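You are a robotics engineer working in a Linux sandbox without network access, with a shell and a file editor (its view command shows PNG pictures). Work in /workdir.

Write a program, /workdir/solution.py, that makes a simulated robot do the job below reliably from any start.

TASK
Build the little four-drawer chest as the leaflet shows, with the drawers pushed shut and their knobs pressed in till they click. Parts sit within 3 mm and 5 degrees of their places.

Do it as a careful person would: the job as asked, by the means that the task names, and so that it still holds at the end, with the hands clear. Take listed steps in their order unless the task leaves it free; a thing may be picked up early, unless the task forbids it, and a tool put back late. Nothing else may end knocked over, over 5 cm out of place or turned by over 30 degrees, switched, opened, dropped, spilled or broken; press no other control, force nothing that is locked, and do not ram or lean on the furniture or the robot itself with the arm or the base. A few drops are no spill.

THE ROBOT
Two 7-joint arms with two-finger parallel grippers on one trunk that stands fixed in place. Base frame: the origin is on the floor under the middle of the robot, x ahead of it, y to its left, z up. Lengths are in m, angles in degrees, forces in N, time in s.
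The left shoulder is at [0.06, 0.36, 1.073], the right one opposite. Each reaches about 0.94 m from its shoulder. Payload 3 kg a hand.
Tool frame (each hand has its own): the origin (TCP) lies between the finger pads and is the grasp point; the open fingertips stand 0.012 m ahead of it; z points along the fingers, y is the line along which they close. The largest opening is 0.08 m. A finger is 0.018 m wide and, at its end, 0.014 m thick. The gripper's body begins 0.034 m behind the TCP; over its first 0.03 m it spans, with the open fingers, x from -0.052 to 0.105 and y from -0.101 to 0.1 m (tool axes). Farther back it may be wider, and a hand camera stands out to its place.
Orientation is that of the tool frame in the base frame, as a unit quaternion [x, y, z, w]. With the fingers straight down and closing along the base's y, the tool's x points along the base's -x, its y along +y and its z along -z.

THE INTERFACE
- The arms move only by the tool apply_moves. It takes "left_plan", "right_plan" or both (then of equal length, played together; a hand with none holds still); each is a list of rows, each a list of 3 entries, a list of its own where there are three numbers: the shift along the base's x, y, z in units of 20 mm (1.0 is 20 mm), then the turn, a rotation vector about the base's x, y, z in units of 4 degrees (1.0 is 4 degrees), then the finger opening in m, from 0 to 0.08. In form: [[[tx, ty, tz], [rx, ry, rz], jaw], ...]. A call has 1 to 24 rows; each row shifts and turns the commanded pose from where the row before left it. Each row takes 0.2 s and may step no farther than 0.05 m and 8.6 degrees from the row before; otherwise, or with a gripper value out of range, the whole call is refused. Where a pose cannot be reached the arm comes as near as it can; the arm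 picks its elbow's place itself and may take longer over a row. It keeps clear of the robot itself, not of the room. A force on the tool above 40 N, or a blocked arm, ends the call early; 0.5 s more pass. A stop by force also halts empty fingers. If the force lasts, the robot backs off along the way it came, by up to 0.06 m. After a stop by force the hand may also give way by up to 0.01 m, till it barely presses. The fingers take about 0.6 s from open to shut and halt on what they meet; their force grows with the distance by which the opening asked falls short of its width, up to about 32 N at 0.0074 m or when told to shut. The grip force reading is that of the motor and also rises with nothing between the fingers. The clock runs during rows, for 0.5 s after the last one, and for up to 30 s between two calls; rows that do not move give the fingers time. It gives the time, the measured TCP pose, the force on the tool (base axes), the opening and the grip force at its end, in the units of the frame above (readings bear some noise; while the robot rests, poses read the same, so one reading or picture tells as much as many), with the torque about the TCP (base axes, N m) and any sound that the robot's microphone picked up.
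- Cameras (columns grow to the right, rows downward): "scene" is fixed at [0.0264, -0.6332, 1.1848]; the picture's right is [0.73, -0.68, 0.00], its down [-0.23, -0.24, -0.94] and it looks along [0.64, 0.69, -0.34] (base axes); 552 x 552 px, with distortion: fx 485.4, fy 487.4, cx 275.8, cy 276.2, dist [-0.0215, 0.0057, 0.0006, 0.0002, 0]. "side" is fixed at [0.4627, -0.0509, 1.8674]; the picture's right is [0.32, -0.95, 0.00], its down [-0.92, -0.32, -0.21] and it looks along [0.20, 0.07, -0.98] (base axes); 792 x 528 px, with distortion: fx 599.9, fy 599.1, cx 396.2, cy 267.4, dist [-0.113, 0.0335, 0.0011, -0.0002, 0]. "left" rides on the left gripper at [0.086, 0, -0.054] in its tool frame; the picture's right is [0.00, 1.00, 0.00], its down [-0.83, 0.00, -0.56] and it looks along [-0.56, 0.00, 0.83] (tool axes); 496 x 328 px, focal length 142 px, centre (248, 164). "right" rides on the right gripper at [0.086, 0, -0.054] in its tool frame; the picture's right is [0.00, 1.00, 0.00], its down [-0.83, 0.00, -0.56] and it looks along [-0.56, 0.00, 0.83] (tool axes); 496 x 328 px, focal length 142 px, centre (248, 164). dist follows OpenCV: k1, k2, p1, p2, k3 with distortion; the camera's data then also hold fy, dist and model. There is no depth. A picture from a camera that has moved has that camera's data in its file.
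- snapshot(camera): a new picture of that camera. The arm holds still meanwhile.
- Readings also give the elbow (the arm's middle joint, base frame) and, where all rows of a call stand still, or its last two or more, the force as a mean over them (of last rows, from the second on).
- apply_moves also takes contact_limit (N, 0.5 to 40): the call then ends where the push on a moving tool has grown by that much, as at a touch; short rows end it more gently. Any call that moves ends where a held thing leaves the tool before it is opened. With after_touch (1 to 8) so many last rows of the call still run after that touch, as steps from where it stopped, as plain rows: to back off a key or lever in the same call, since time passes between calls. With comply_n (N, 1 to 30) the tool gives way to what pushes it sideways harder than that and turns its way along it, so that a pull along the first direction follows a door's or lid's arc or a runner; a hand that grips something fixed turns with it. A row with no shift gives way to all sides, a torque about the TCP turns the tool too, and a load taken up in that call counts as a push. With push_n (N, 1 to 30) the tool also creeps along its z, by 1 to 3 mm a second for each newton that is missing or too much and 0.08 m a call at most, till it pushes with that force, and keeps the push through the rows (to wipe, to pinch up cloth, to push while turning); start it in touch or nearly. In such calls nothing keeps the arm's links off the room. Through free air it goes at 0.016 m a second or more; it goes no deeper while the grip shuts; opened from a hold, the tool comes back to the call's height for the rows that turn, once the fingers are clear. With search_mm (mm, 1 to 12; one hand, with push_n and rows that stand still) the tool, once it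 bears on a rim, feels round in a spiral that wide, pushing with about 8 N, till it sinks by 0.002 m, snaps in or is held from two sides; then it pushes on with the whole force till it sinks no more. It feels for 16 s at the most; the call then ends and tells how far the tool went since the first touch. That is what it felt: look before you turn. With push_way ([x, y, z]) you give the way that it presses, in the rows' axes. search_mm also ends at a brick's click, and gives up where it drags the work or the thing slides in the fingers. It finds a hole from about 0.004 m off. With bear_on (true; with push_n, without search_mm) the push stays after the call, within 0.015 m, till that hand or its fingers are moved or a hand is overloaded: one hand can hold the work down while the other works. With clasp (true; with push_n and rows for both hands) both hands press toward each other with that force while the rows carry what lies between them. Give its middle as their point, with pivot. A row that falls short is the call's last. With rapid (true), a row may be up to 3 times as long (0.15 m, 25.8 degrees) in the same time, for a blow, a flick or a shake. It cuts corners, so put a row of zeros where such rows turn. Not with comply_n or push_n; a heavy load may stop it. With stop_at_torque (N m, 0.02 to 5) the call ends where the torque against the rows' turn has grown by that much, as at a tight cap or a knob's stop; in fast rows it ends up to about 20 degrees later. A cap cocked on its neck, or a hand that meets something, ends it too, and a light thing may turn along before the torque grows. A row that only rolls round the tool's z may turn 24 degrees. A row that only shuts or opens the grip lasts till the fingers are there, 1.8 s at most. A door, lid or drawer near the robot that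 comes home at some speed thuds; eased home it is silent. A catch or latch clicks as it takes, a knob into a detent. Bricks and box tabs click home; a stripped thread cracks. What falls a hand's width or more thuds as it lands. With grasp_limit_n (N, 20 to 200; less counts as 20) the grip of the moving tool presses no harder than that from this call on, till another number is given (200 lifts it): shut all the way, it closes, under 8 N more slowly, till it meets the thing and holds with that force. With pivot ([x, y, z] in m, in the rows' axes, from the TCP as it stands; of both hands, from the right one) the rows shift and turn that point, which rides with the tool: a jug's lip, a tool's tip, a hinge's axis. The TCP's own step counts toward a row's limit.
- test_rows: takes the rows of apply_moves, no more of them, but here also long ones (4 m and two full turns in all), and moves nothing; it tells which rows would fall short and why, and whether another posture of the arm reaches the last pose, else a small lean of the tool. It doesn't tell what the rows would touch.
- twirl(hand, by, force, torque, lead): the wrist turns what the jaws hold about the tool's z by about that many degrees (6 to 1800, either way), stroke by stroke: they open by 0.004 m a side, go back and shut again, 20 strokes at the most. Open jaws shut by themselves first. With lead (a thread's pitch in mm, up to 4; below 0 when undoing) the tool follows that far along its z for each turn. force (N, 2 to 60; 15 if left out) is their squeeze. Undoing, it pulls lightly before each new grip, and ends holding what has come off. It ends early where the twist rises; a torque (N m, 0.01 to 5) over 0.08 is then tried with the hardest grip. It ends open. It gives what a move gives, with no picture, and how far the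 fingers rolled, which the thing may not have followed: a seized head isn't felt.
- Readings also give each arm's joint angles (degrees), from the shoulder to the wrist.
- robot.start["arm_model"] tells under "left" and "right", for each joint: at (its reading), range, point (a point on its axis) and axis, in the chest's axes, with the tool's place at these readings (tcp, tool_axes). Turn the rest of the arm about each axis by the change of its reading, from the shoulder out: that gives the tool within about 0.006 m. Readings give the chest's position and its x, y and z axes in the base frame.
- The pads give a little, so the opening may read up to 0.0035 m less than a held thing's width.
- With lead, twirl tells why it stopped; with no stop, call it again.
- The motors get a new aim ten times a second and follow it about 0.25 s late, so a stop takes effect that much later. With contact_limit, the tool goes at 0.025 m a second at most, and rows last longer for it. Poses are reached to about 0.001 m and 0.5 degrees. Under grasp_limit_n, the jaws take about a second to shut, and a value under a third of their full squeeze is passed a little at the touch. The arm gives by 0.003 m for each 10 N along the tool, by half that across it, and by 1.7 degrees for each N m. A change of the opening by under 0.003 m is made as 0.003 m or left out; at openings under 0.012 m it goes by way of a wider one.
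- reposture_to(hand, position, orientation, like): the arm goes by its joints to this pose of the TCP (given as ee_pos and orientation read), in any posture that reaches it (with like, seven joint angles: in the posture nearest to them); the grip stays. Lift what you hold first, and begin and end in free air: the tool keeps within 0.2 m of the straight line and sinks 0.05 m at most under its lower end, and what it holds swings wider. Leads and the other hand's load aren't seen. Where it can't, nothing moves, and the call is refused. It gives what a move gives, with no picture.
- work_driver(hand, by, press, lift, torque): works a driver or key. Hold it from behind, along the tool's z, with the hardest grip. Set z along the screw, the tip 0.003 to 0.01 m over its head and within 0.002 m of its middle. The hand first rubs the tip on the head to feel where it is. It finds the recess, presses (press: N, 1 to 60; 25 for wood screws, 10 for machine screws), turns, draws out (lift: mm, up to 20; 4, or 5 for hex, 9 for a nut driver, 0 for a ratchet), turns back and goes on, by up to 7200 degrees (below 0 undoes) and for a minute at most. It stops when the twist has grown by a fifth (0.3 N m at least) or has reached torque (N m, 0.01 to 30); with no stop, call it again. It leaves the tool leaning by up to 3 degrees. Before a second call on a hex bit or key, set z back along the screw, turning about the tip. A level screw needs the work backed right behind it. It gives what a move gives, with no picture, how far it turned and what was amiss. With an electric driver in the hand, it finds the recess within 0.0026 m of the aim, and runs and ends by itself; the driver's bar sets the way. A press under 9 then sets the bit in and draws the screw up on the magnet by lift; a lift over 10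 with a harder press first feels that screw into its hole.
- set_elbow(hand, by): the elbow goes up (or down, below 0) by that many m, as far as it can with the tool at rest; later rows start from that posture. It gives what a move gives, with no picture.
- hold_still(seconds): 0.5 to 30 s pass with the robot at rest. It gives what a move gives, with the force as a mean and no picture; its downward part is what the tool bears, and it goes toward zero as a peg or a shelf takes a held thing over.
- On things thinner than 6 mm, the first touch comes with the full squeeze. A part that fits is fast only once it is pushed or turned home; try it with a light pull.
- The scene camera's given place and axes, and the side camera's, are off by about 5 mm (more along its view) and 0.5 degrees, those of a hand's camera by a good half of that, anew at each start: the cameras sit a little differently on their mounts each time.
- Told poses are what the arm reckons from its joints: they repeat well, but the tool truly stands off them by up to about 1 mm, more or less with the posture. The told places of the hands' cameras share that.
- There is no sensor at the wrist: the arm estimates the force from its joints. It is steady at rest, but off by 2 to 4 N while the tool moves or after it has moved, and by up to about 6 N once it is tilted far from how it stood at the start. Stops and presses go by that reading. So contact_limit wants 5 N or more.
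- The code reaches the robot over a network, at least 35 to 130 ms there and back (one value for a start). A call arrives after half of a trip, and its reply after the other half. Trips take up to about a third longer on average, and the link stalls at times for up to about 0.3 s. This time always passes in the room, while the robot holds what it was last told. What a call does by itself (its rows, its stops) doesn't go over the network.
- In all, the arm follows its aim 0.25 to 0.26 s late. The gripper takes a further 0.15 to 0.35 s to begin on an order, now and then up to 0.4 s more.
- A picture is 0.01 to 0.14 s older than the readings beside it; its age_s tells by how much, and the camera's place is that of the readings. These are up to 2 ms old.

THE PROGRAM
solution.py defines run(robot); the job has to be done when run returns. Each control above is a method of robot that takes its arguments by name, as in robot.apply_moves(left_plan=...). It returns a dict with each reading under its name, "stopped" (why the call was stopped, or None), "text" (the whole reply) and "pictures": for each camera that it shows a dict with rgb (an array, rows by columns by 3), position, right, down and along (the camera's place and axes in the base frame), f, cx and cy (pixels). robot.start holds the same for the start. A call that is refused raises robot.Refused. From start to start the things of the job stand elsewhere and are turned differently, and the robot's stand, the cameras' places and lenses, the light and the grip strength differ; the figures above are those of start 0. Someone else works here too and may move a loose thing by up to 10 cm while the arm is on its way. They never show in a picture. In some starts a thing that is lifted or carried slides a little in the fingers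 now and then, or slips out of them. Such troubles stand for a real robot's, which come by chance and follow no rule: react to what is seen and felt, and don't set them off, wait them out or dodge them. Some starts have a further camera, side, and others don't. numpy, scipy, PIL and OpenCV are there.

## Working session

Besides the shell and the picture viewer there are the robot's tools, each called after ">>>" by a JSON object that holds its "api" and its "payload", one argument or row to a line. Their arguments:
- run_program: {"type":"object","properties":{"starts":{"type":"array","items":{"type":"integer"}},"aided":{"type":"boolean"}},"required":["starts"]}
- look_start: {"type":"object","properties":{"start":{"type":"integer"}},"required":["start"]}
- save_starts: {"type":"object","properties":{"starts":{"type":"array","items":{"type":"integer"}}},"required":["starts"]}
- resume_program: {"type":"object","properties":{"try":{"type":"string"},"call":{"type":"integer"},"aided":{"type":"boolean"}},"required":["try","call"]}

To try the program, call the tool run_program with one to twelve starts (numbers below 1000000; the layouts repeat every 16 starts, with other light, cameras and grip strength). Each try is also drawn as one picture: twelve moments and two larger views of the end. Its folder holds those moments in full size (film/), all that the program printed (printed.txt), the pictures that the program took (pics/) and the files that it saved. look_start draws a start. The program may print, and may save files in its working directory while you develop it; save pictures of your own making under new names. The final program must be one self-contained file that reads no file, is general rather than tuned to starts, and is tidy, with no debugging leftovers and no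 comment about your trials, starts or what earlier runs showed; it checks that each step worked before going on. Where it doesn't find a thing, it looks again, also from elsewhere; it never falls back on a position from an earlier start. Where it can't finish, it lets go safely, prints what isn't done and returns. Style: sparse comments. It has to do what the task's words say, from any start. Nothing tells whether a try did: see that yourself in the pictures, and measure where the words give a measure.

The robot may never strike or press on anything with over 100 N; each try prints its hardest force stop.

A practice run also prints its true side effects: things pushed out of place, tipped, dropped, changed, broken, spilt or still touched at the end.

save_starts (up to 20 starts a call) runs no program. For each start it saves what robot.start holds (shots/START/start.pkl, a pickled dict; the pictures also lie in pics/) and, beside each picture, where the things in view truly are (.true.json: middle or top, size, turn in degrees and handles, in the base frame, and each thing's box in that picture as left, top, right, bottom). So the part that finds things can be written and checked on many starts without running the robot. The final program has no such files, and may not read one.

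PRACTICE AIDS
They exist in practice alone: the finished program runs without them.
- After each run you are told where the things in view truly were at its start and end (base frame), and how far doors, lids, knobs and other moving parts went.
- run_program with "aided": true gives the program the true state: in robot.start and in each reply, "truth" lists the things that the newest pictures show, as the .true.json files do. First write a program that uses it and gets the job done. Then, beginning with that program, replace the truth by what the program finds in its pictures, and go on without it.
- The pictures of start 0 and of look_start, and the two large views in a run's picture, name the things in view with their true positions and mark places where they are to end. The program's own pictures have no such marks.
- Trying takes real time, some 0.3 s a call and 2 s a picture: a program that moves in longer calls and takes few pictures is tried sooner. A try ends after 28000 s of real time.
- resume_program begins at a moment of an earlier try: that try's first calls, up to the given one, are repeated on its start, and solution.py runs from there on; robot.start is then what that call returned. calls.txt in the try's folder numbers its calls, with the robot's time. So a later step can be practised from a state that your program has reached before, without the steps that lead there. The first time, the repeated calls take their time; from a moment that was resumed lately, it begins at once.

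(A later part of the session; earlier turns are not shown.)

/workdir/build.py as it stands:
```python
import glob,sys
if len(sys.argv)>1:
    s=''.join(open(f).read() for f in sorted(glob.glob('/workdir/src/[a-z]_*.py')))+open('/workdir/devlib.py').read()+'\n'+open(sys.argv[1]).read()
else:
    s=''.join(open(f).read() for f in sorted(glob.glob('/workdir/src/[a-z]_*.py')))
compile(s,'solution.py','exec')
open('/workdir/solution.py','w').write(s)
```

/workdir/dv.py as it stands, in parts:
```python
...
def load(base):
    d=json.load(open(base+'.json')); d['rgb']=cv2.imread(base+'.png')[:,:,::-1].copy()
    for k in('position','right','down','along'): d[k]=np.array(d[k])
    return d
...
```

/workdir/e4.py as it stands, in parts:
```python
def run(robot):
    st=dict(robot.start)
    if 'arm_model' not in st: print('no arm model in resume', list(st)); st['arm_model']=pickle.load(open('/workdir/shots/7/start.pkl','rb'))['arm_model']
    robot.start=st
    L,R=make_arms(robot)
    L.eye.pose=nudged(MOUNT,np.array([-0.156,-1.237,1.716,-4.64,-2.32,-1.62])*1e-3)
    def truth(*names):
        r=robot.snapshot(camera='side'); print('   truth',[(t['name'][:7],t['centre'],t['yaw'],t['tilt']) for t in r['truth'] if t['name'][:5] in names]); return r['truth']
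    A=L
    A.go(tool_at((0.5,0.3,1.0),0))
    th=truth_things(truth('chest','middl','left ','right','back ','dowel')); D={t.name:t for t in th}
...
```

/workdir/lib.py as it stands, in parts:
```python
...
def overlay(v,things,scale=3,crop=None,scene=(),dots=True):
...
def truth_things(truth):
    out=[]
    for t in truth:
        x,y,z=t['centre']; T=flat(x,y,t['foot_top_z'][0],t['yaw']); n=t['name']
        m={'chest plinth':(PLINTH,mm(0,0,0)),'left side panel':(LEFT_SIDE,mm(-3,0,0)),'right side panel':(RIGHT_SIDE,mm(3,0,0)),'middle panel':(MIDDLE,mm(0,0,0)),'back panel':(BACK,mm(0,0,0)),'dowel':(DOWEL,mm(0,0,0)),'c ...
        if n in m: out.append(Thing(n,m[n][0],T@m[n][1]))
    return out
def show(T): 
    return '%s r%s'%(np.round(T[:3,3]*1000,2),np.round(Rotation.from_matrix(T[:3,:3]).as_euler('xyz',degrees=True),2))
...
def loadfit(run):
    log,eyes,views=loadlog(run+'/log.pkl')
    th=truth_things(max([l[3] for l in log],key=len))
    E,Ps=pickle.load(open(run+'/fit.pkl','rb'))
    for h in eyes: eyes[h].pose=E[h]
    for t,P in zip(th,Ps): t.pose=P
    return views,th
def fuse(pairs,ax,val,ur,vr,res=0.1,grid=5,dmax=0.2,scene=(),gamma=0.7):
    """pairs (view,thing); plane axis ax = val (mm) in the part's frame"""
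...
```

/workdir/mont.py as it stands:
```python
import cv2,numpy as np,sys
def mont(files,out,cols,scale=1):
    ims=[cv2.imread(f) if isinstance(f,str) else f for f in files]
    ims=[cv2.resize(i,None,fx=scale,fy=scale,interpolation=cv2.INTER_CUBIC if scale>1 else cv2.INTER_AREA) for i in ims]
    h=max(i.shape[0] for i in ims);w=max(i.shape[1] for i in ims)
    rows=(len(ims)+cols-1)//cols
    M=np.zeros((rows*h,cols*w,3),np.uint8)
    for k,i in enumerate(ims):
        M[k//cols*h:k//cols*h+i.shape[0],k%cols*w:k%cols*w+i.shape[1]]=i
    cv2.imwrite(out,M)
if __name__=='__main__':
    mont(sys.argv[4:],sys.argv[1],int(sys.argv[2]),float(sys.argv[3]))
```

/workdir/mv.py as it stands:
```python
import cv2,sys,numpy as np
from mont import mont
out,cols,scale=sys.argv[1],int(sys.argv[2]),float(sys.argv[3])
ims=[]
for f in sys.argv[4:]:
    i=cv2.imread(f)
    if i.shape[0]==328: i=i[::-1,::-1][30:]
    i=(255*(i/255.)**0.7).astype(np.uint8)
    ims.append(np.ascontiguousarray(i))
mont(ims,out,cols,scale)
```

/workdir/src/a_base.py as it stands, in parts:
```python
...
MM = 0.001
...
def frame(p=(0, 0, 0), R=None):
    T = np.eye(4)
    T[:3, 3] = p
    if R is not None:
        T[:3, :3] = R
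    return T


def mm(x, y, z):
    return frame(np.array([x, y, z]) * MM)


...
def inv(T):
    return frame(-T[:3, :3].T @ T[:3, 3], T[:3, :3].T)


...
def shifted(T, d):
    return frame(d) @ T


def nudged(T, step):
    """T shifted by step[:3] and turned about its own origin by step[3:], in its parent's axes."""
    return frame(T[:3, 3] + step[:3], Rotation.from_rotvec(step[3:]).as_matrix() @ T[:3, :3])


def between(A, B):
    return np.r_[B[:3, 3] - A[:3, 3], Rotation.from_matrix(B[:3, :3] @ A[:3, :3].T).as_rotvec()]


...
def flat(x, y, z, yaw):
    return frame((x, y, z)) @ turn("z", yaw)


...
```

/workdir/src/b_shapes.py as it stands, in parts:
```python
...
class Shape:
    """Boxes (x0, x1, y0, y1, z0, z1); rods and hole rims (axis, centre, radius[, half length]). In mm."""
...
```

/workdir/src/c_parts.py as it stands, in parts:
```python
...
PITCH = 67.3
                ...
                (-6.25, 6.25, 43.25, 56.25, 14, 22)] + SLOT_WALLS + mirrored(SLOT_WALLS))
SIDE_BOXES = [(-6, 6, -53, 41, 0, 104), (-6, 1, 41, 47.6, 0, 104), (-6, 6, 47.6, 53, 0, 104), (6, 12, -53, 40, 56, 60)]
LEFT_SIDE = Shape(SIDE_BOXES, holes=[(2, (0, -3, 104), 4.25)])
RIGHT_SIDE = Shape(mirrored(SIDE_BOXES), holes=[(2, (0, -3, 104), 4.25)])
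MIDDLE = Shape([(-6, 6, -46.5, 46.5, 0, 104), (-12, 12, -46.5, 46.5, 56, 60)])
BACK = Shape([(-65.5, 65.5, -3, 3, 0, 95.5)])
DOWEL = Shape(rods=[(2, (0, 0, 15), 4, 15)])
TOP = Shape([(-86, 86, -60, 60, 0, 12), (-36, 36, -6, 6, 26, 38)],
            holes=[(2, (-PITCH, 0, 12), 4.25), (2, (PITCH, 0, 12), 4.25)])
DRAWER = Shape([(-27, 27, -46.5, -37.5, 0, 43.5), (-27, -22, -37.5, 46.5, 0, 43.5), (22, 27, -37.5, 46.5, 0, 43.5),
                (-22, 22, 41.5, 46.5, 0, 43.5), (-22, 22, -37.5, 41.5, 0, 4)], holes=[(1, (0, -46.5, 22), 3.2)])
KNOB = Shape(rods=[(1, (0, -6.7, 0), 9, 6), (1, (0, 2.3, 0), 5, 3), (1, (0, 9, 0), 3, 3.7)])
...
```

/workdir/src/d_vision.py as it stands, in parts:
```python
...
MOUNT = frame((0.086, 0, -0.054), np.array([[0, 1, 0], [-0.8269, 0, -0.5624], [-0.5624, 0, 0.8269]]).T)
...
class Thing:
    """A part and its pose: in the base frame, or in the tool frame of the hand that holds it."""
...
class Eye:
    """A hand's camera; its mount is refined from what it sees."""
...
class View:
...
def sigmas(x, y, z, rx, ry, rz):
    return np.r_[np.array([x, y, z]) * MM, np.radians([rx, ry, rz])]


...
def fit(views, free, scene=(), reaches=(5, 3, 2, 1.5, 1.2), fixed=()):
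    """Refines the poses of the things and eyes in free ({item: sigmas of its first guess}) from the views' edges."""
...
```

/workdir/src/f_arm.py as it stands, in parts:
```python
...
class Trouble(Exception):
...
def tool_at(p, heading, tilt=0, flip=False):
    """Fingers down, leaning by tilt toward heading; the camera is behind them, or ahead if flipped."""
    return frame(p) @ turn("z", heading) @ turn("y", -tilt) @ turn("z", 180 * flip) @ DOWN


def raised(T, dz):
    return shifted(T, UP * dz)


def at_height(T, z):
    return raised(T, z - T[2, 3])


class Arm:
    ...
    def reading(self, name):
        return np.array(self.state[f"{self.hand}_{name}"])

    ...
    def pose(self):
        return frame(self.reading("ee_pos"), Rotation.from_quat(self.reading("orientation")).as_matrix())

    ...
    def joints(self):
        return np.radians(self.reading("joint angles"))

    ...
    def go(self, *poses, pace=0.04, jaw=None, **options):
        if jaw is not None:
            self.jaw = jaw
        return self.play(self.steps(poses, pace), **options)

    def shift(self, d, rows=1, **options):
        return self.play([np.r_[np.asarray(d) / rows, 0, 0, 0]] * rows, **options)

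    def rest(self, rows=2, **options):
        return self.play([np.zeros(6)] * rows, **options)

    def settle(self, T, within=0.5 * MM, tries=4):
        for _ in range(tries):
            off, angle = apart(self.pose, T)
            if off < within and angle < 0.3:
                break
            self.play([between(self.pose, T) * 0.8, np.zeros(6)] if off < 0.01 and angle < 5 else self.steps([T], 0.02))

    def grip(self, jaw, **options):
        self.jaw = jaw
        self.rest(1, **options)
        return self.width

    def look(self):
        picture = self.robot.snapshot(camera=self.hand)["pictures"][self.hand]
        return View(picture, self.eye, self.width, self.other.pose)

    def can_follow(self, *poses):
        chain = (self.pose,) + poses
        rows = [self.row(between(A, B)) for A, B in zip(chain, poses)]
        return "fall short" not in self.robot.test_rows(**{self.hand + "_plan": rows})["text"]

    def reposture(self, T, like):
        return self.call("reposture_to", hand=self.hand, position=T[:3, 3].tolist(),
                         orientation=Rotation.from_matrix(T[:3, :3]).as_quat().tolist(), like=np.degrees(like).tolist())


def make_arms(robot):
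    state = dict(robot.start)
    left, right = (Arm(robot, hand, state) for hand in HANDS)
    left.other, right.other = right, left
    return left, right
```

View /workdir/v/a.png

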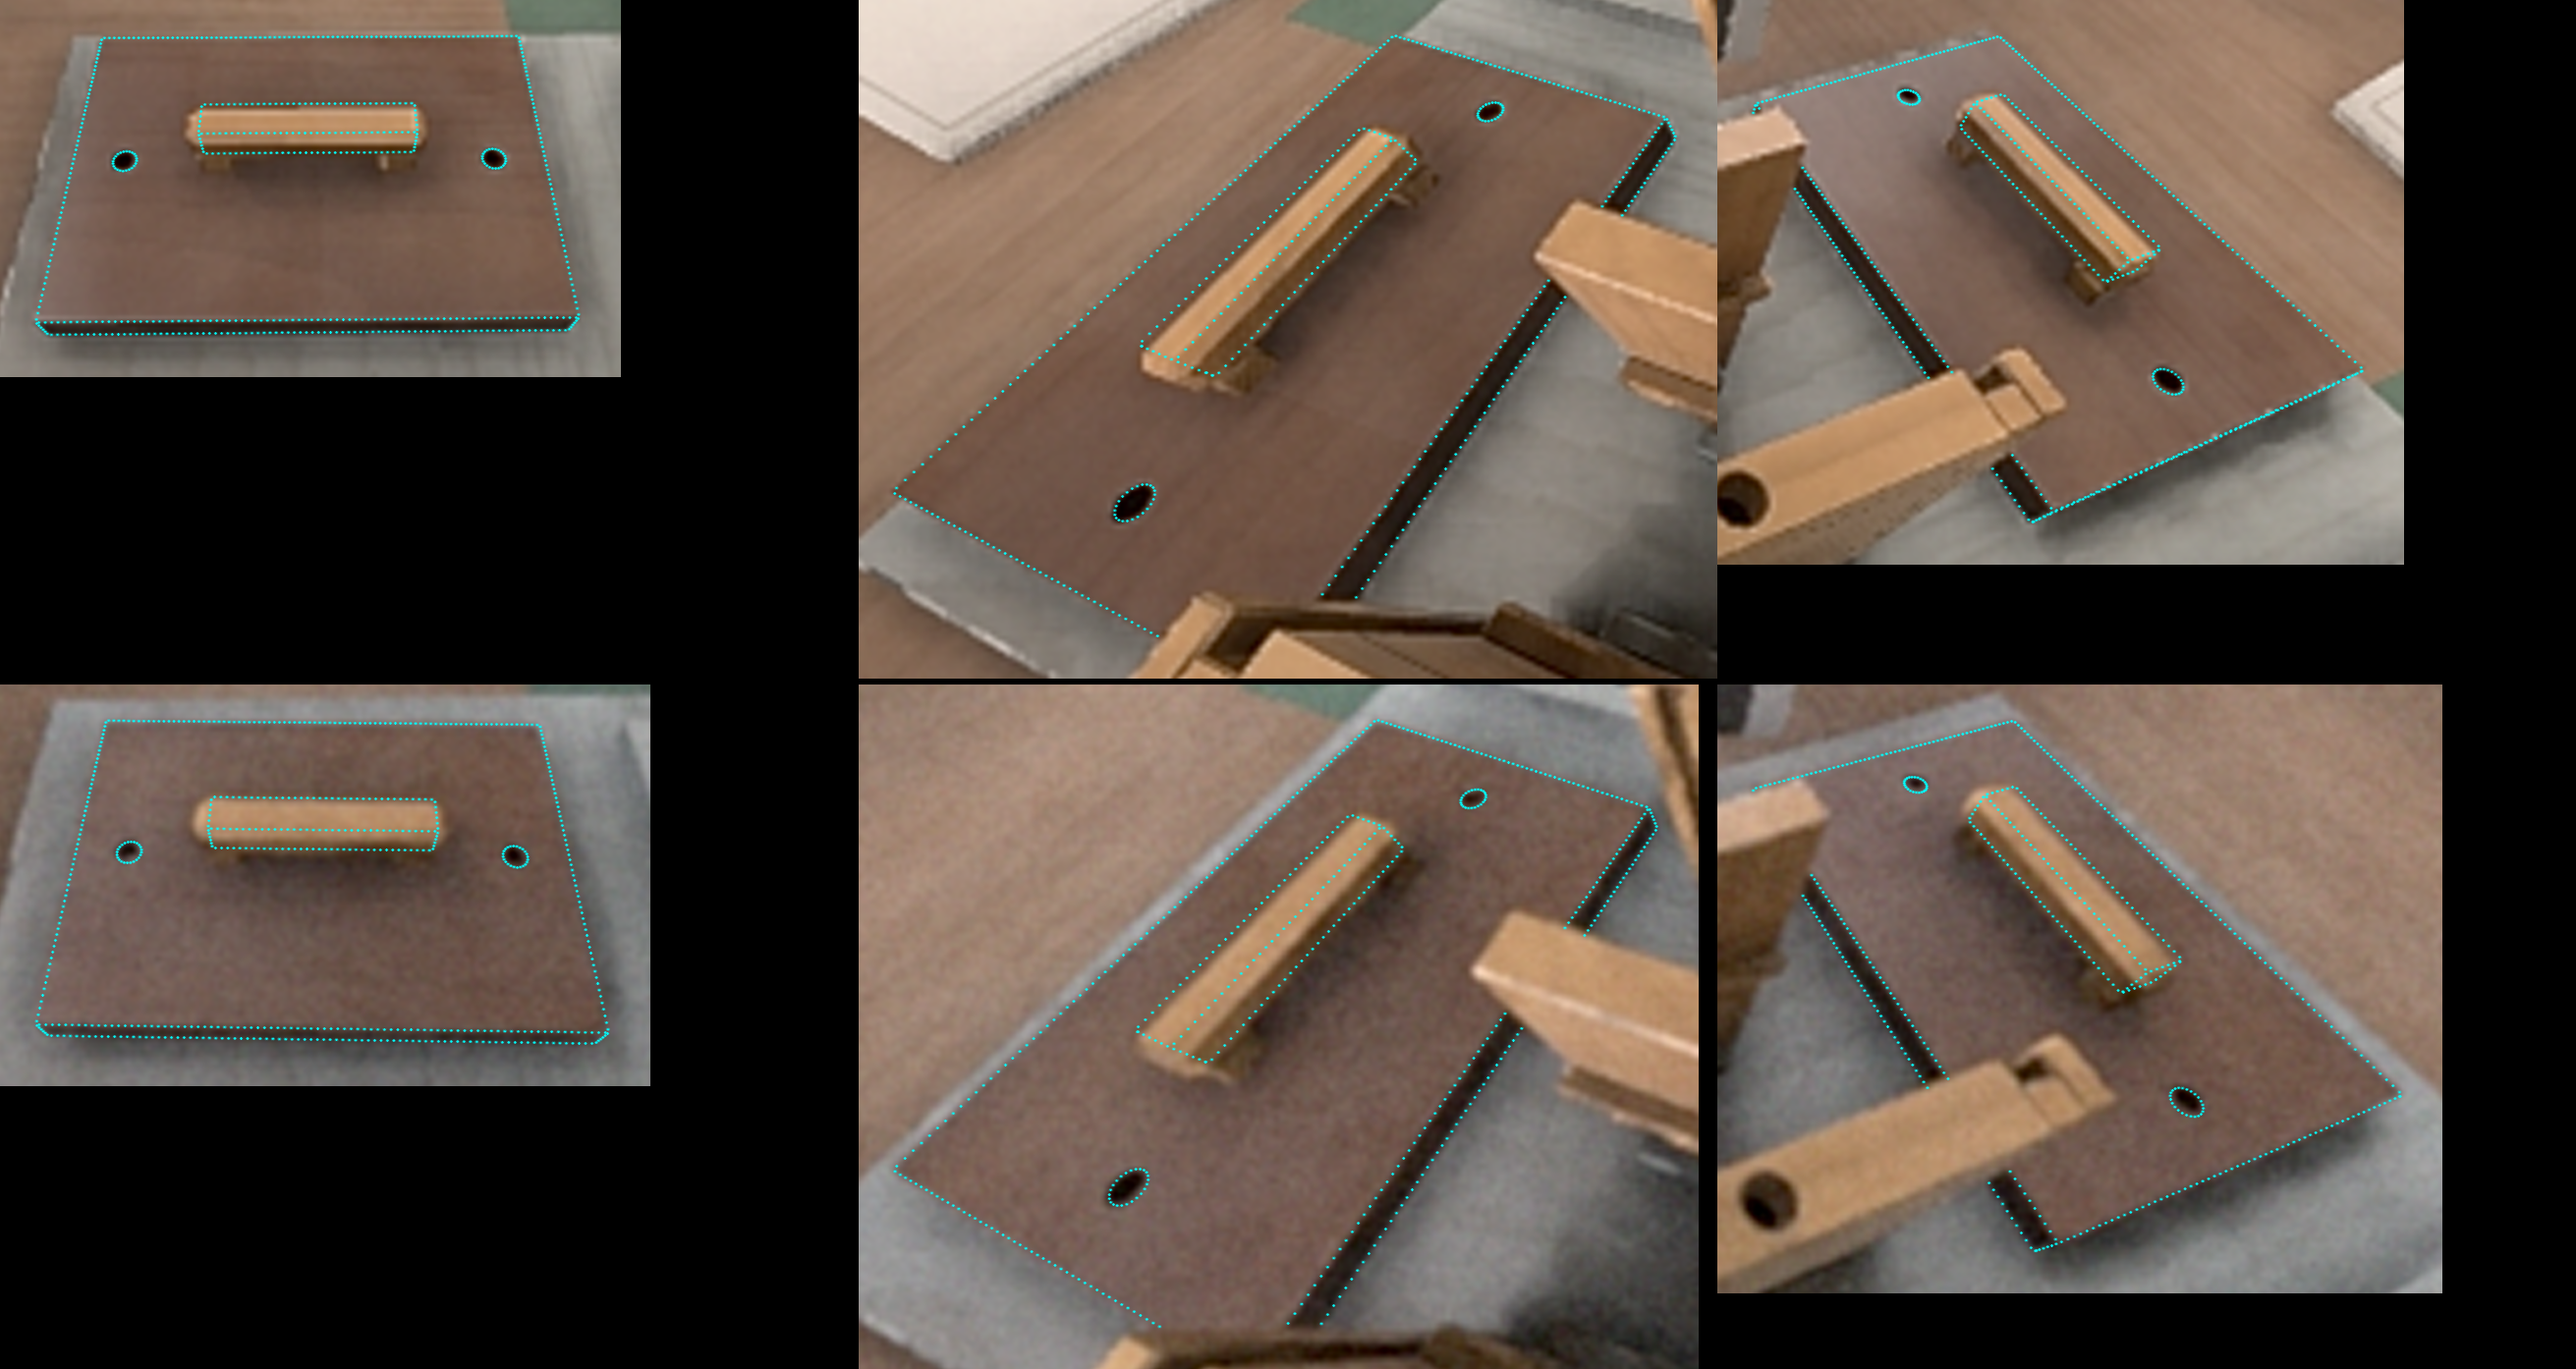

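```bash
cd /workdir; python3 - <<'E'
s=open('src/c_parts.py').read()
s=s.replace('''TOP = Shape([(-86, 86, -60, 60, 0, 12), (-36, 36, -6, 6, 26, 38)],
            holes=[(2, (-PITCH, 0, 12), 4.25), (2, (PITCH, 0, 12), 4.25)])''','''TOP = Shape([(-86, 86, -60, 60, 0, 14)], rods=[(0, (0, 0, 31), 7, 39)],
            holes=[(2, (-PITCH, 0, 14), 4.25), (2, (PITCH, 0, 14), 4.25)])''')
s=s.replace('(6, 12, -53, 40, 56, 60)','(6, 12, -50, 40, 54, 58.5)').replace('(-12, 12, -46.5, 46.5, 56, 60)','(-12, 12, -43.5, 46.5, 54, 58.5)')
open('src/c_parts.py','w').write(s)
E
cat > t9.py <<'E'
from lib import *
for run in ('runs/007_start4','runs/007_start14'):
    views,th=loadfit(run); D={t.name:t for t in th}; tp=D['chest top']
    fit(views,{tp:sigmas(2,2,2,0,0,1)},th); print(show(tp.pose),tp.match)
E
python3 t9.py; tail -1 runs/013_start7/calls.txt
cat > e5.py <<'E'
def run(robot):
    st=dict(robot.start)
    if 'arm_model' not in st: st['arm_model']=pickle.load(open('/workdir/shots/7/start.pkl','rb'))['arm_model']
    robot.start=st
    L,R=make_arms(robot)
    L.eye.pose=nudged(MOUNT,np.array([-0.156,-1.237,1.716,-4.64,-2.32,-1.62])*1e-3)
    def truth(*names):
        r=robot.snapshot(camera='side'); print('   truth',[(t['name'][:7],t['centre'],t['yaw'],t['tilt']) for t in r['truth'] if t['name'][:7] in names]); return r['truth']
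    A=R
    A.go(tool_at((0.45,-0.3,1.0),0))
    th=truth_things(truth()); D={t.name:t for t in th}
    pl=D['chest plinth']; pl.pose=flat(0.6942,0.0456,0.74,-88)
    ds=sorted([t for t in th if t.name=='small drawer'],key=lambda t:-t.pose[1,3])
    m=ds[2].pose[:3,3]*[1,1,0]; views=[]
    for d,h,t in [((-0.05,0,0.87),0,20),((-0.08,-0.05,0.87),60,0),((-0.08,0,0.87),0,-10),((-0.08,0,0.87),-70,0)]:
        A.go(tool_at(m+d,h,t)); A.rest(); views.append(A.look())
    fit(views,{A.eye:sigmas(3,3,3,.3,.3,.3)},th,fixed=ds+[pl],reaches=(6,4,3))
    fr={t:sigmas(1,1,.5,0,0,1) for t in ds}; fr[A.eye]=sigmas(1,1,1,.3,.3,.3); fit(views,fr,th)
    print('eye',between(MOUNT,A.eye.pose)*1000,[round(t.match,2) for t in ds])
    A.go(tool_at((0.6,-0.25,1.0),0))
    r=A.reposture(tool_at((0.68,-0.2,0.92),0,47,True),np.radians([34,44,-9,104,-123,18,-32])); print(A.reading('joint angles'))
    G=tool_at(np.array([0,-46.5+5,43.5-5])*MM,90,47,True)
    for p,(x,z) in zip(ds,((-PITCH/2,22),(PITCH/2,22),(-PITCH/2,72.5),(PITCH/2,72.5))):
        T=p.pose@G; pre=T@mm(0,0,-40)
        print('can',A.can_follow(raised(pre,0.03),T))
        A.go(at_height(pre,0.86),pre,jaw=0.06); A.rest()
        v=A.look(); fit([v],{p:sigmas(2,2,0.3,0,0,1)},th); print(p.name,show(p.pose),round(p.match,2),p.count)
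        T=p.pose@G
        A.settle(T@mm(0,0,-22)); r=A.go(T,pace=0.005,contact_limit=6); A.settle(T) if not r['stopped'] else print('stopped')
        A.grip(0); A.rest()
        p.pose=inv(A.pose)@p.pose; p.hand=A.hand; print(' in hand',A.width,show(p.pose@G))
        A.shift([0,0,0.01],4); A.shift([0,0,0.06],5); A.rest()
        if A.width<0.04: raise Trouble('lost')
        v=A.look(); sd=fit([v],{p:sigmas(2,.3,2,1,2,1)},th); print(' seen',show(p.pose@G),round(p.match,2),p.count,np.round(sd*1000,1))
        target=lambda: pl.pose@mm(x,-3.5,z+1)
        goal=lambda out: target()@mm(0,-out,0)@inv(p.pose)
        print('can',A.can_follow(at_height(goal(120),0.86),goal(120),goal(40)))
        A.go(at_height(goal(120)@np.eye(4),A.pose[2,3]) if 0 else frame([goal(120)[0,3],A.pose[1,3],0.86],A.pose[:3,:3]),at_height(goal(120),0.86),goal(120),goal(100)); A.rest()
        if A.width<0.04: raise Trouble('lost')
        for k in range(2):
            v=A.look(); sd=fit([v],{p:sigmas(1,.3,1,.5,1,.5),pl:sigmas(1,1,0.5,0,0,1)},th)
            print(' seen',show(p.pose@G),round(p.match,2),show(pl.pose),round(pl.match,2))
            A.settle(goal(97),0.3*MM,6)
        rel=lambda: inv(target())@A.pose@p.pose
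        print(' rel',show(rel()))
        f=pl.pose[:3,1]
        r=A.shift(f*0.057,20,contact_limit=5); print(' rel',show(rel()),r['stopped'] and 'stop',A.force); A.look()
        if rel()[1,3]<-0.06: raise Trouble('stuck')
        A.grip(0.066); p.pose=A.pose@p.pose; p.hand=None
        A.shift(-f*0.03,3); A.grip(0.0)
        S=target()@tool_at(np.array([0,-46.5-15,26])*MM,90,47,True)
        A.go(shifted(S,-f*0.055)); r=A.shift(f*0.058,20,contact_limit=5); print(' shut',show(inv(target())@A.pose),r['stopped'] and 'stop',A.force); A.look()
        A.shift(-f*0.06,3); A.go(at_height(A.pose,0.86),frame([A.pose[0,3],-0.15,0.86],A.pose[:3,:3]))
        truth('chest p','small d')
E
python3 build.py e5.py
```

```text
[797.29 301.64 748.45] r[  0.     0.   -89.38] 0.8476860687022901
[782.4  306.95 748.45] r[-0.   -0.   89.05] 0.793720809548521
304 371.3 s apply_moves
```

>>> {"api": "resume_program", "payload": {
  "try": "013_start7",
  "call": 304,
  "aided": true
}}

```text
start 7: the program crashed; ended at 408 s after 28 calls; force stops 1, the hardest at 40 N; side effects: none; picture: runs/014_start7/film.png
truly, at the start (base frame, m): chest plinth middle [0.825, 0.044, 0.751], turned -88.0 degrees; left side panel middle [0.68, 0.422, 0.801], turned -90.0 degrees; right side panel middle [0.68, 0.298, 0.801], turned -90.0 degrees; middle panel middle [0.677, 0.36, 0.801], turned -90.0 degrees; back panel middle [0.692, 0.22, 0.797], turned 0.0 degrees; dowel middle [0.774, 0.16, 0.755], turned 43.0 degrees; dowel middle [0.686, 0.199, 0.764], turned -132.0 degrees; chest top middle [0.872, 0.327, 0.768], turned 174.0 degrees; small drawer middle [0.832, -0.121, 0.771], turned -90.0 degrees; small drawer middle [0.832, -0.194, 0.771], turned -90.0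 degrees; small drawer middle [0.832, -0.267, 0.771], turned -90.0 degrees; small drawer middle [0.832, -0.34, 0.771], turned -90.0 degrees; drawer knob middle [0.706, -0.12, 0.758], turned -90.0 degrees; drawer knob middle [0.706, -0.193, 0.758], turned -90.0 degrees; drawer knob middle [0.706, -0.266, 0.758], turned -90.0 degrees; drawer knob middle [0.706, -0.339, 0.758], turned -90.0 degrees
truly, at the end (base frame, m): chest plinth middle [0.693, 0.056, 0.751], turned -87.0 degrees; left side panel middle [0.693, 0.123, 0.806], turned -87.0 degrees; right side panel middle [0.7, -0.01, 0.806], turned -87.0 degrees; middle panel middle [0.69, 0.055, 0.806], turned -87.0 degrees; back panel middle [0.74, 0.059, 0.81], turned -87.0 degrees; dowel middle [0.698, -0.015, 0.864], turned -120.0 degrees; chest top middle [0.693, 0.051, 0.885], turned 94.0 degrees; small drawer middle [0.834, -0.12, 0.771], turned -91.0 degrees; small drawer middle [0.834, -0.194, 0.771], turned -91.0 degrees; small drawer middle [0.832, -0.266, 0.771], turned -90.0 degrees; small drawer middle [0.832, -0.339, 0.771], turned -90.0 degrees; drawer knob middle [0.706, -0.12, 0.758], turned -90.0 degrees; drawer knob middle [0.706, -0.193, 0.758], turned -90.0 degrees; drawer knob middle [0.706, -0.266, 0.758], turned -90.0 degrees; drawer knob middle [0.706, -0.339, 0.758], turned -90.0 degrees; drawer board middle [0.785, -0.23, 0.746], turned -90.0 degrees
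   truth []
eye [-5.90974859 -0.52627709  1.07623148  1.90765395  2.35135738 -5.46996178] [np.float64(0.51), np.float64(0.9), np.float64(0.93), np.float64(0.88)]
[  18.8   23.1   -9.   114.4 -124.1    6.2  -46. ]
can True
small drawer [ 831.4 -124.8  750.3] r[  0.    0.  -88.8] 0.46 337
stopped
 in hand 0.0 [ 0.8  1.2 17.8] r[0.1 0.1 0.3]
Traceback (most recent call last):
  File "solution.py", line 578, in run
    if A.width<0.04: raise Trouble('lost')
                     ^^^^^^^^^^^^^^^^^^^^^
<run_path>.Trouble: lost
```

```bash
cd /workdir; cut -c1-200 runs/014_start7/trace.txt; python3 mv.py v/a.png 3 1.3 runs/014_start7/pics/*_right.png
```

```text
372.6 r apply n4  [ 449.6 -300.2 1000.1] r[-179.9    0.   180. ] F[ 0.9 -0.5  0.2] w0.0800 
375.4 r apply n11  [ 782.2 -266.1  869.8] r[179.8  19.7 180. ] F[-1.1  0.3 -1.1] w0.0800 
376.4 r apply n2  [ 782.1 -266.4  870. ] r[179.8  19.8 180. ] F[-1.1  0.2 -1.2] w0.0800 
379.0 r apply n10  [ 752.2 -317.1  869.3] r[-179.7   -0.  -119.7] F[-0.2 -0.3 -0.1] w0.0800 
379.9 r apply n2  [ 752.1 -317.   869.2] r[-179.7   -0.  -119.7] F[ 0.1 -0.6  0.1] w0.0800 
382.5 r apply n10  [ 752.5 -266.   870.3] r[-180.    -9.8  179.7] F[ 0.5 -0.6 -0.2] w0.0800 
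383.5 r apply n2  [ 752.7 -266.3  870.5] r[-180.    -9.6  179.7] F[ 0.5 -0.6 -0.3] w0.0800 
386.3 r apply n11  [ 751.4 -267.8  869.4] r[179.8  -0.3 110. ] F[ 0.6 -0.5  0.5] w0.0800 
387.2 r apply n2  [ 751.4 -267.7  869.6] r[179.8  -0.4 110.1] F[-0.2 -0.1  0. ] w0.0800 
390.5 r apply n11  [ 599.8 -250.  1000.1] r[-179.8    0.5 -180. ] F[ 1.6 -0.7 -0.2] w0.0800 
394.1 r repos n0 {'hand': 'right'} [ 680.2 -199.6  919.9] r[180. -47.   0.] F[ 0.5  0.6 -1.3] w0.0800 
396.8 r apply n10  [ 758.2 -117.9  845.7] r[-168.9  -44.6   -6.4] F[-2.7  4.1 -0.6] w0.0600 stopped in row 10 (right hand): the force on the tool passed its limit at 40 N (the readings are from after 
397.8 r apply n2  [ 761.2 -123.5  845.7] r[-170.8  -45.4   -5.7] F[-0.3  0.5  2.8] w0.0600 
399.4 r apply n5  [ 773.8 -128.   801.8] r[179.5 -47.2   1.5] F[-0.2 -2.8  0.3] w0.0600 
400.3 r apply n2  [ 773.7 -126.2  803.9] r[179.9 -47.1   1.2] F[ 0.5 -2.3 -0.2] w0.0600 
401.6 r apply n7 {'contact_limit': 6} [ 777.3 -124.8  800.3] r[179.8 -47.2   1.3] F[-0.6  0.9 -0.6] w0.0600 stopped in row 4 (right hand): the force on the tool changed by as much as was asked; the co
403.1 r apply n1  [ 776.3 -124.7  800.4] r[179.6 -46.9   1.6] F[-0.1 -0.7 -1. ] w0.0000 
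404.3 r apply n2  [ 776.3 -124.7  800.4] r[179.6 -46.9   1.6] F[-0.1 -0.6 -0.9] w0.0000 
405.7 r apply n4  [ 776.3 -125.2  810.5] r[179.6 -46.9   1.6] F[-0.1  0.  -1. ] w0.0000 
407.2 r apply n5  [ 776.2 -125.   869.7] r[179.4 -46.9   1.8] F[-0.2  0.8 -1.6] w0.0000 
408.1 r apply n2  [ 776.3 -125.   869.7] r[179.6 -46.9   1.6] F[-0.3  0.8 -1.5] w0.0000 
```

View /workdir/v/a.png

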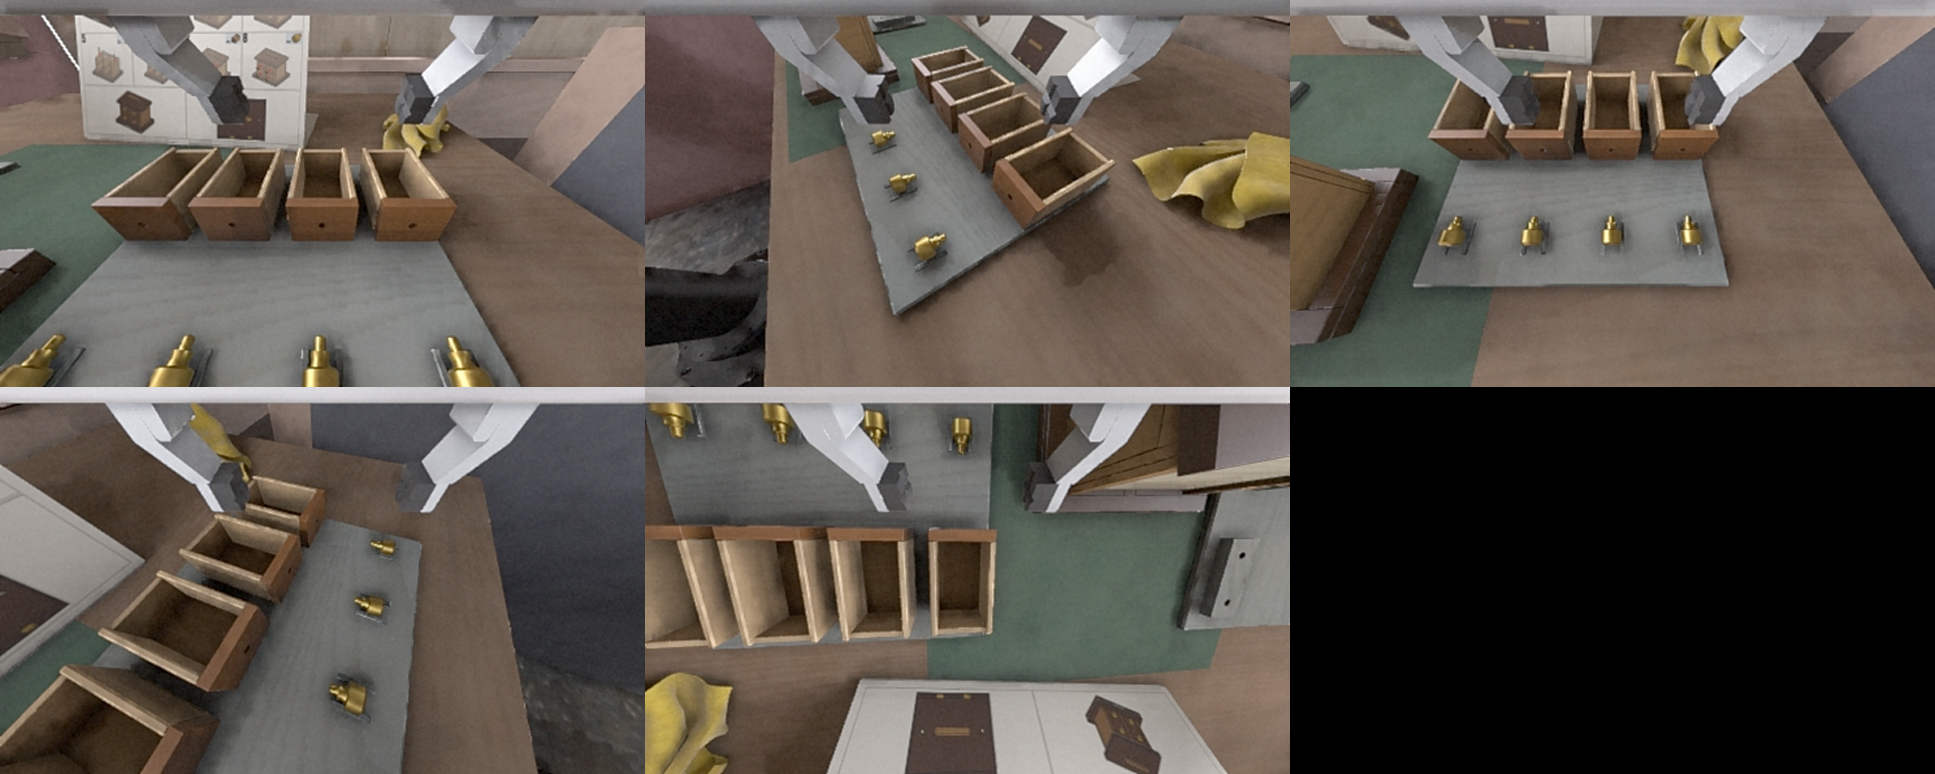

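```bash
cd /workdir; ls runs/014_start7/pics; cat runs/014_start7/pics/$(ls runs/014_start7/pics | grep right.json | head -1) | tr -d ' \n' | cut -c1-900; cat >> lib.py <<'E'
def loadpic(f,eye,jaw=0.08):
    d=json.load(open(f[:-4]+'.json')); d['rgb']=cv2.imread(f)[:,:,::-1]
    return View(d,eye,jaw)
E
```

```text
349_side.json
349_side.png
352_right.json
352_right.png
355_right.json
355_right.png
359_right.json
359_right.png
362_right.json
362_right.png
368_right.json
368_right.png
{"position":[0.6826,-0.267,0.891],"right":[-0.0019,1.0,0.0028],"down":[0.5875,-0.0012,0.8093],"along":[0.8093,0.0032,-0.5875],"f":142.0,"cx":248.0,"cy":164.0,"age_s":0.072}
```

```bash
cd /workdir; cat > t10.py <<'E'
from lib import *
import glob
eye=Eye('right'); fs=sorted(glob.glob('runs/014_start7/pics/*_right.png'))
views=[loadpic(f,eye) for f in fs[:4]]
ds=[Thing('d',DRAWER,flat(0.832,y,0.749,-90)) for y in(-0.121,-0.194,-0.267,-0.34)]
ks=[Thing('k',KNOB,flat(0.706,y,0.758,-90)) for y in(-0.12,-0.193,-0.266,-0.339)]
fit(views,{eye:sigmas(3,3,3,.3,.3,.3)},fixed=ds,reaches=(6,4,3))
print(between(MOUNT,eye.pose)*1000)
fr={t:sigmas(1,1,.5,0,0,1) for t in ds+ks}; fr[eye]=sigmas(1,1,1,.3,.3,.3); fit(views,fr)
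print(between(MOUNT,eye.pose)*1000)
for t in ds+ks: print(show(t.pose),round(t.match,2))
mont([overlay(v,ds+ks,4,'auto') for v in views],'v/a.png',2,1)
E
python3 t10.py
```

```text
[-2.66855676  1.08732947 -2.34073352 10.28916168  1.12598306  0.14019799]
[-5.81946321 -0.88742834  0.88485387  0.06500439  2.27072811 -6.27180468]
[ 829.96 -124.74  750.33] r[  0.     0.   -89.74] 0.53
[ 831.27 -193.25  748.41] r[ -0.    -0.   -89.79] 0.9
[ 831.5  -266.23  748.43] r[ -0.    -0.   -89.75] 0.93
[ 831.76 -339.38  748.46] r[ -0.    -0.   -89.77] 0.9
[ 706.64 -121.01  757.79] r[ -0.     0.   -89.92] 0.46
[ 706.68 -194.01  757.92] r[  0.     0.   -89.55] 0.52
[ 706.02 -266.77  757.92] r[  0.     0.   -90.29] 0.68
[ 706.45 -339.46  757.97] r[  0.    0.  -90.3] 0.6
```

View /workdir/v/a.png

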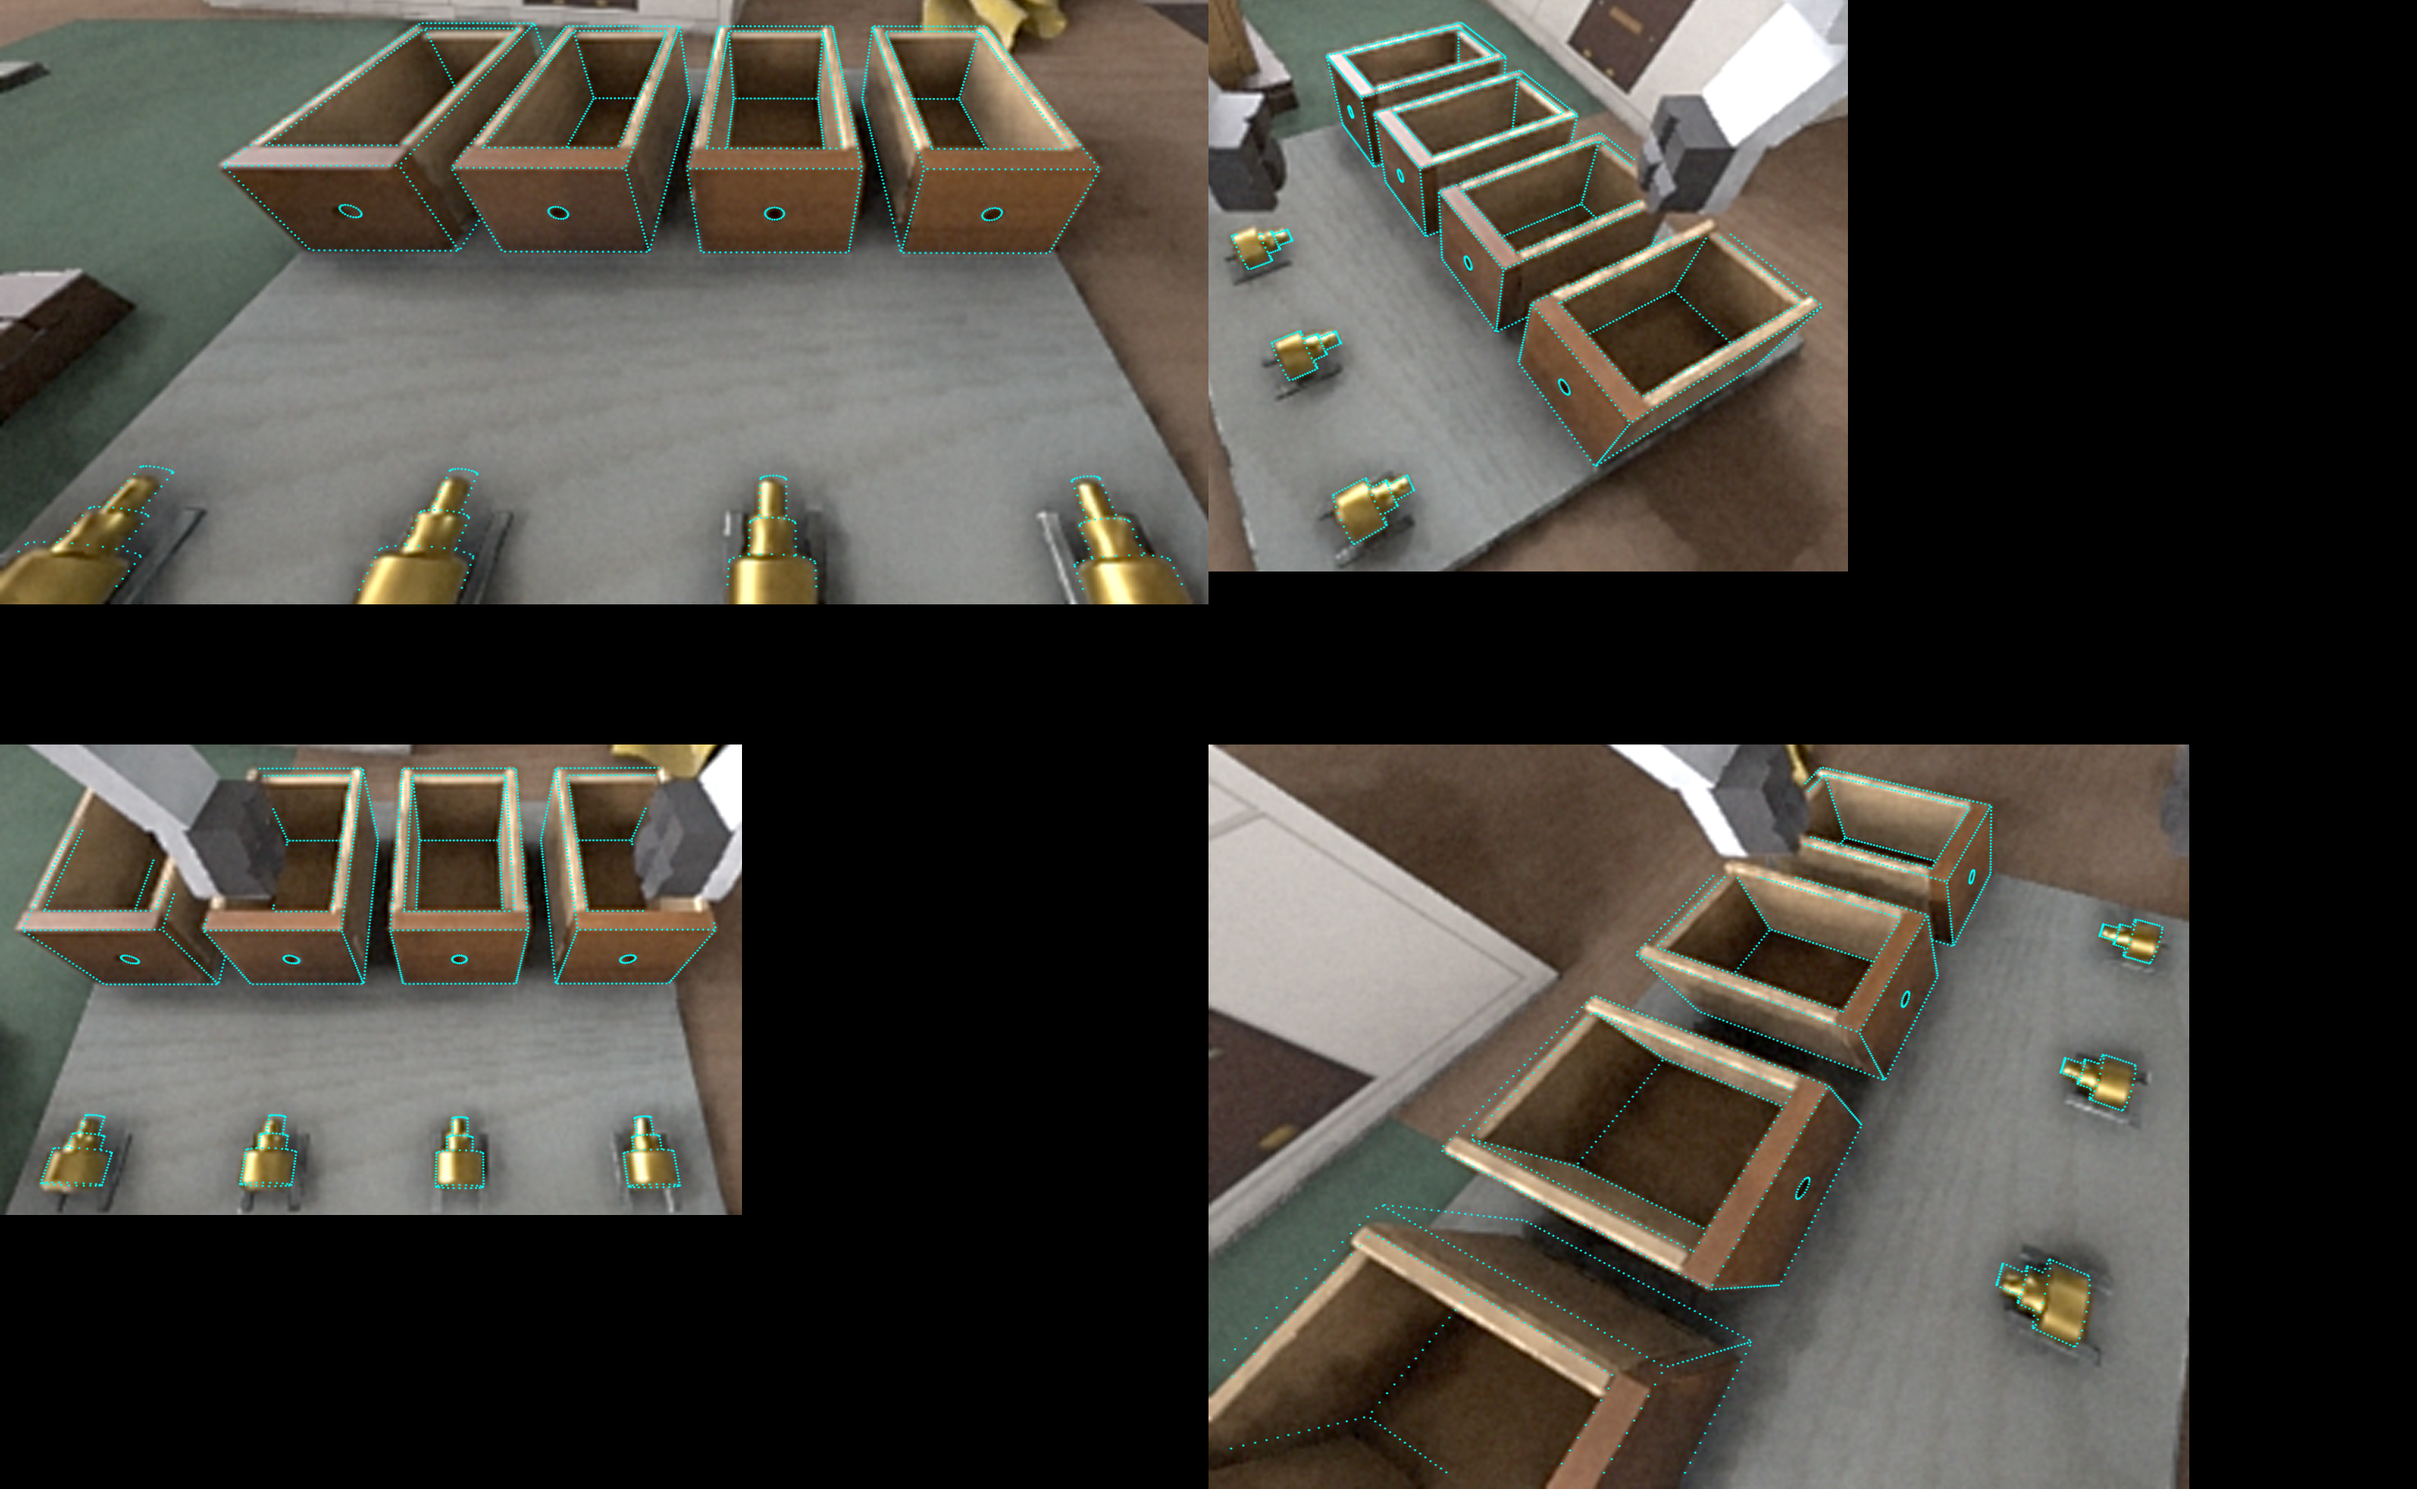

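```bash
cd /workdir; cat >> t10.py <<'E'
ims=[fuse([(views[0],ds[2])],2,43.5,(-33,33),(-52,52),res=0.12),fuse([(views[3],ds[1])],2,43.5,(-33,33),(-52,52),res=0.12),fuse([(views[1],ds[3])],2,43.5,(-33,33),(-52,52),res=0.12)]
im2=[fuse([(views[1],ds[3])],0,27,(-52,52),(-4,48),res=0.12),fuse([(views[0],ds[2])],1,-46.5,(-33,33),(-4,48),res=0.12),fuse([(views[3],ks[0]),(views[2],ks[2])],2,0,(-14,14),(-26,26),res=0.12)]
a,b=np.hstack(ims),np.hstack(im2); w=max(a.shape[1],b.shape[1]); pad=lambda x:np.pad(x,((0,0),(0,w-x.shape[1]),(0,0)))
cv2.imwrite('v/a.png',np.vstack([pad(a),pad(b)]))
E
python3 t10.py >/dev/null
```

```text
(no output)
```

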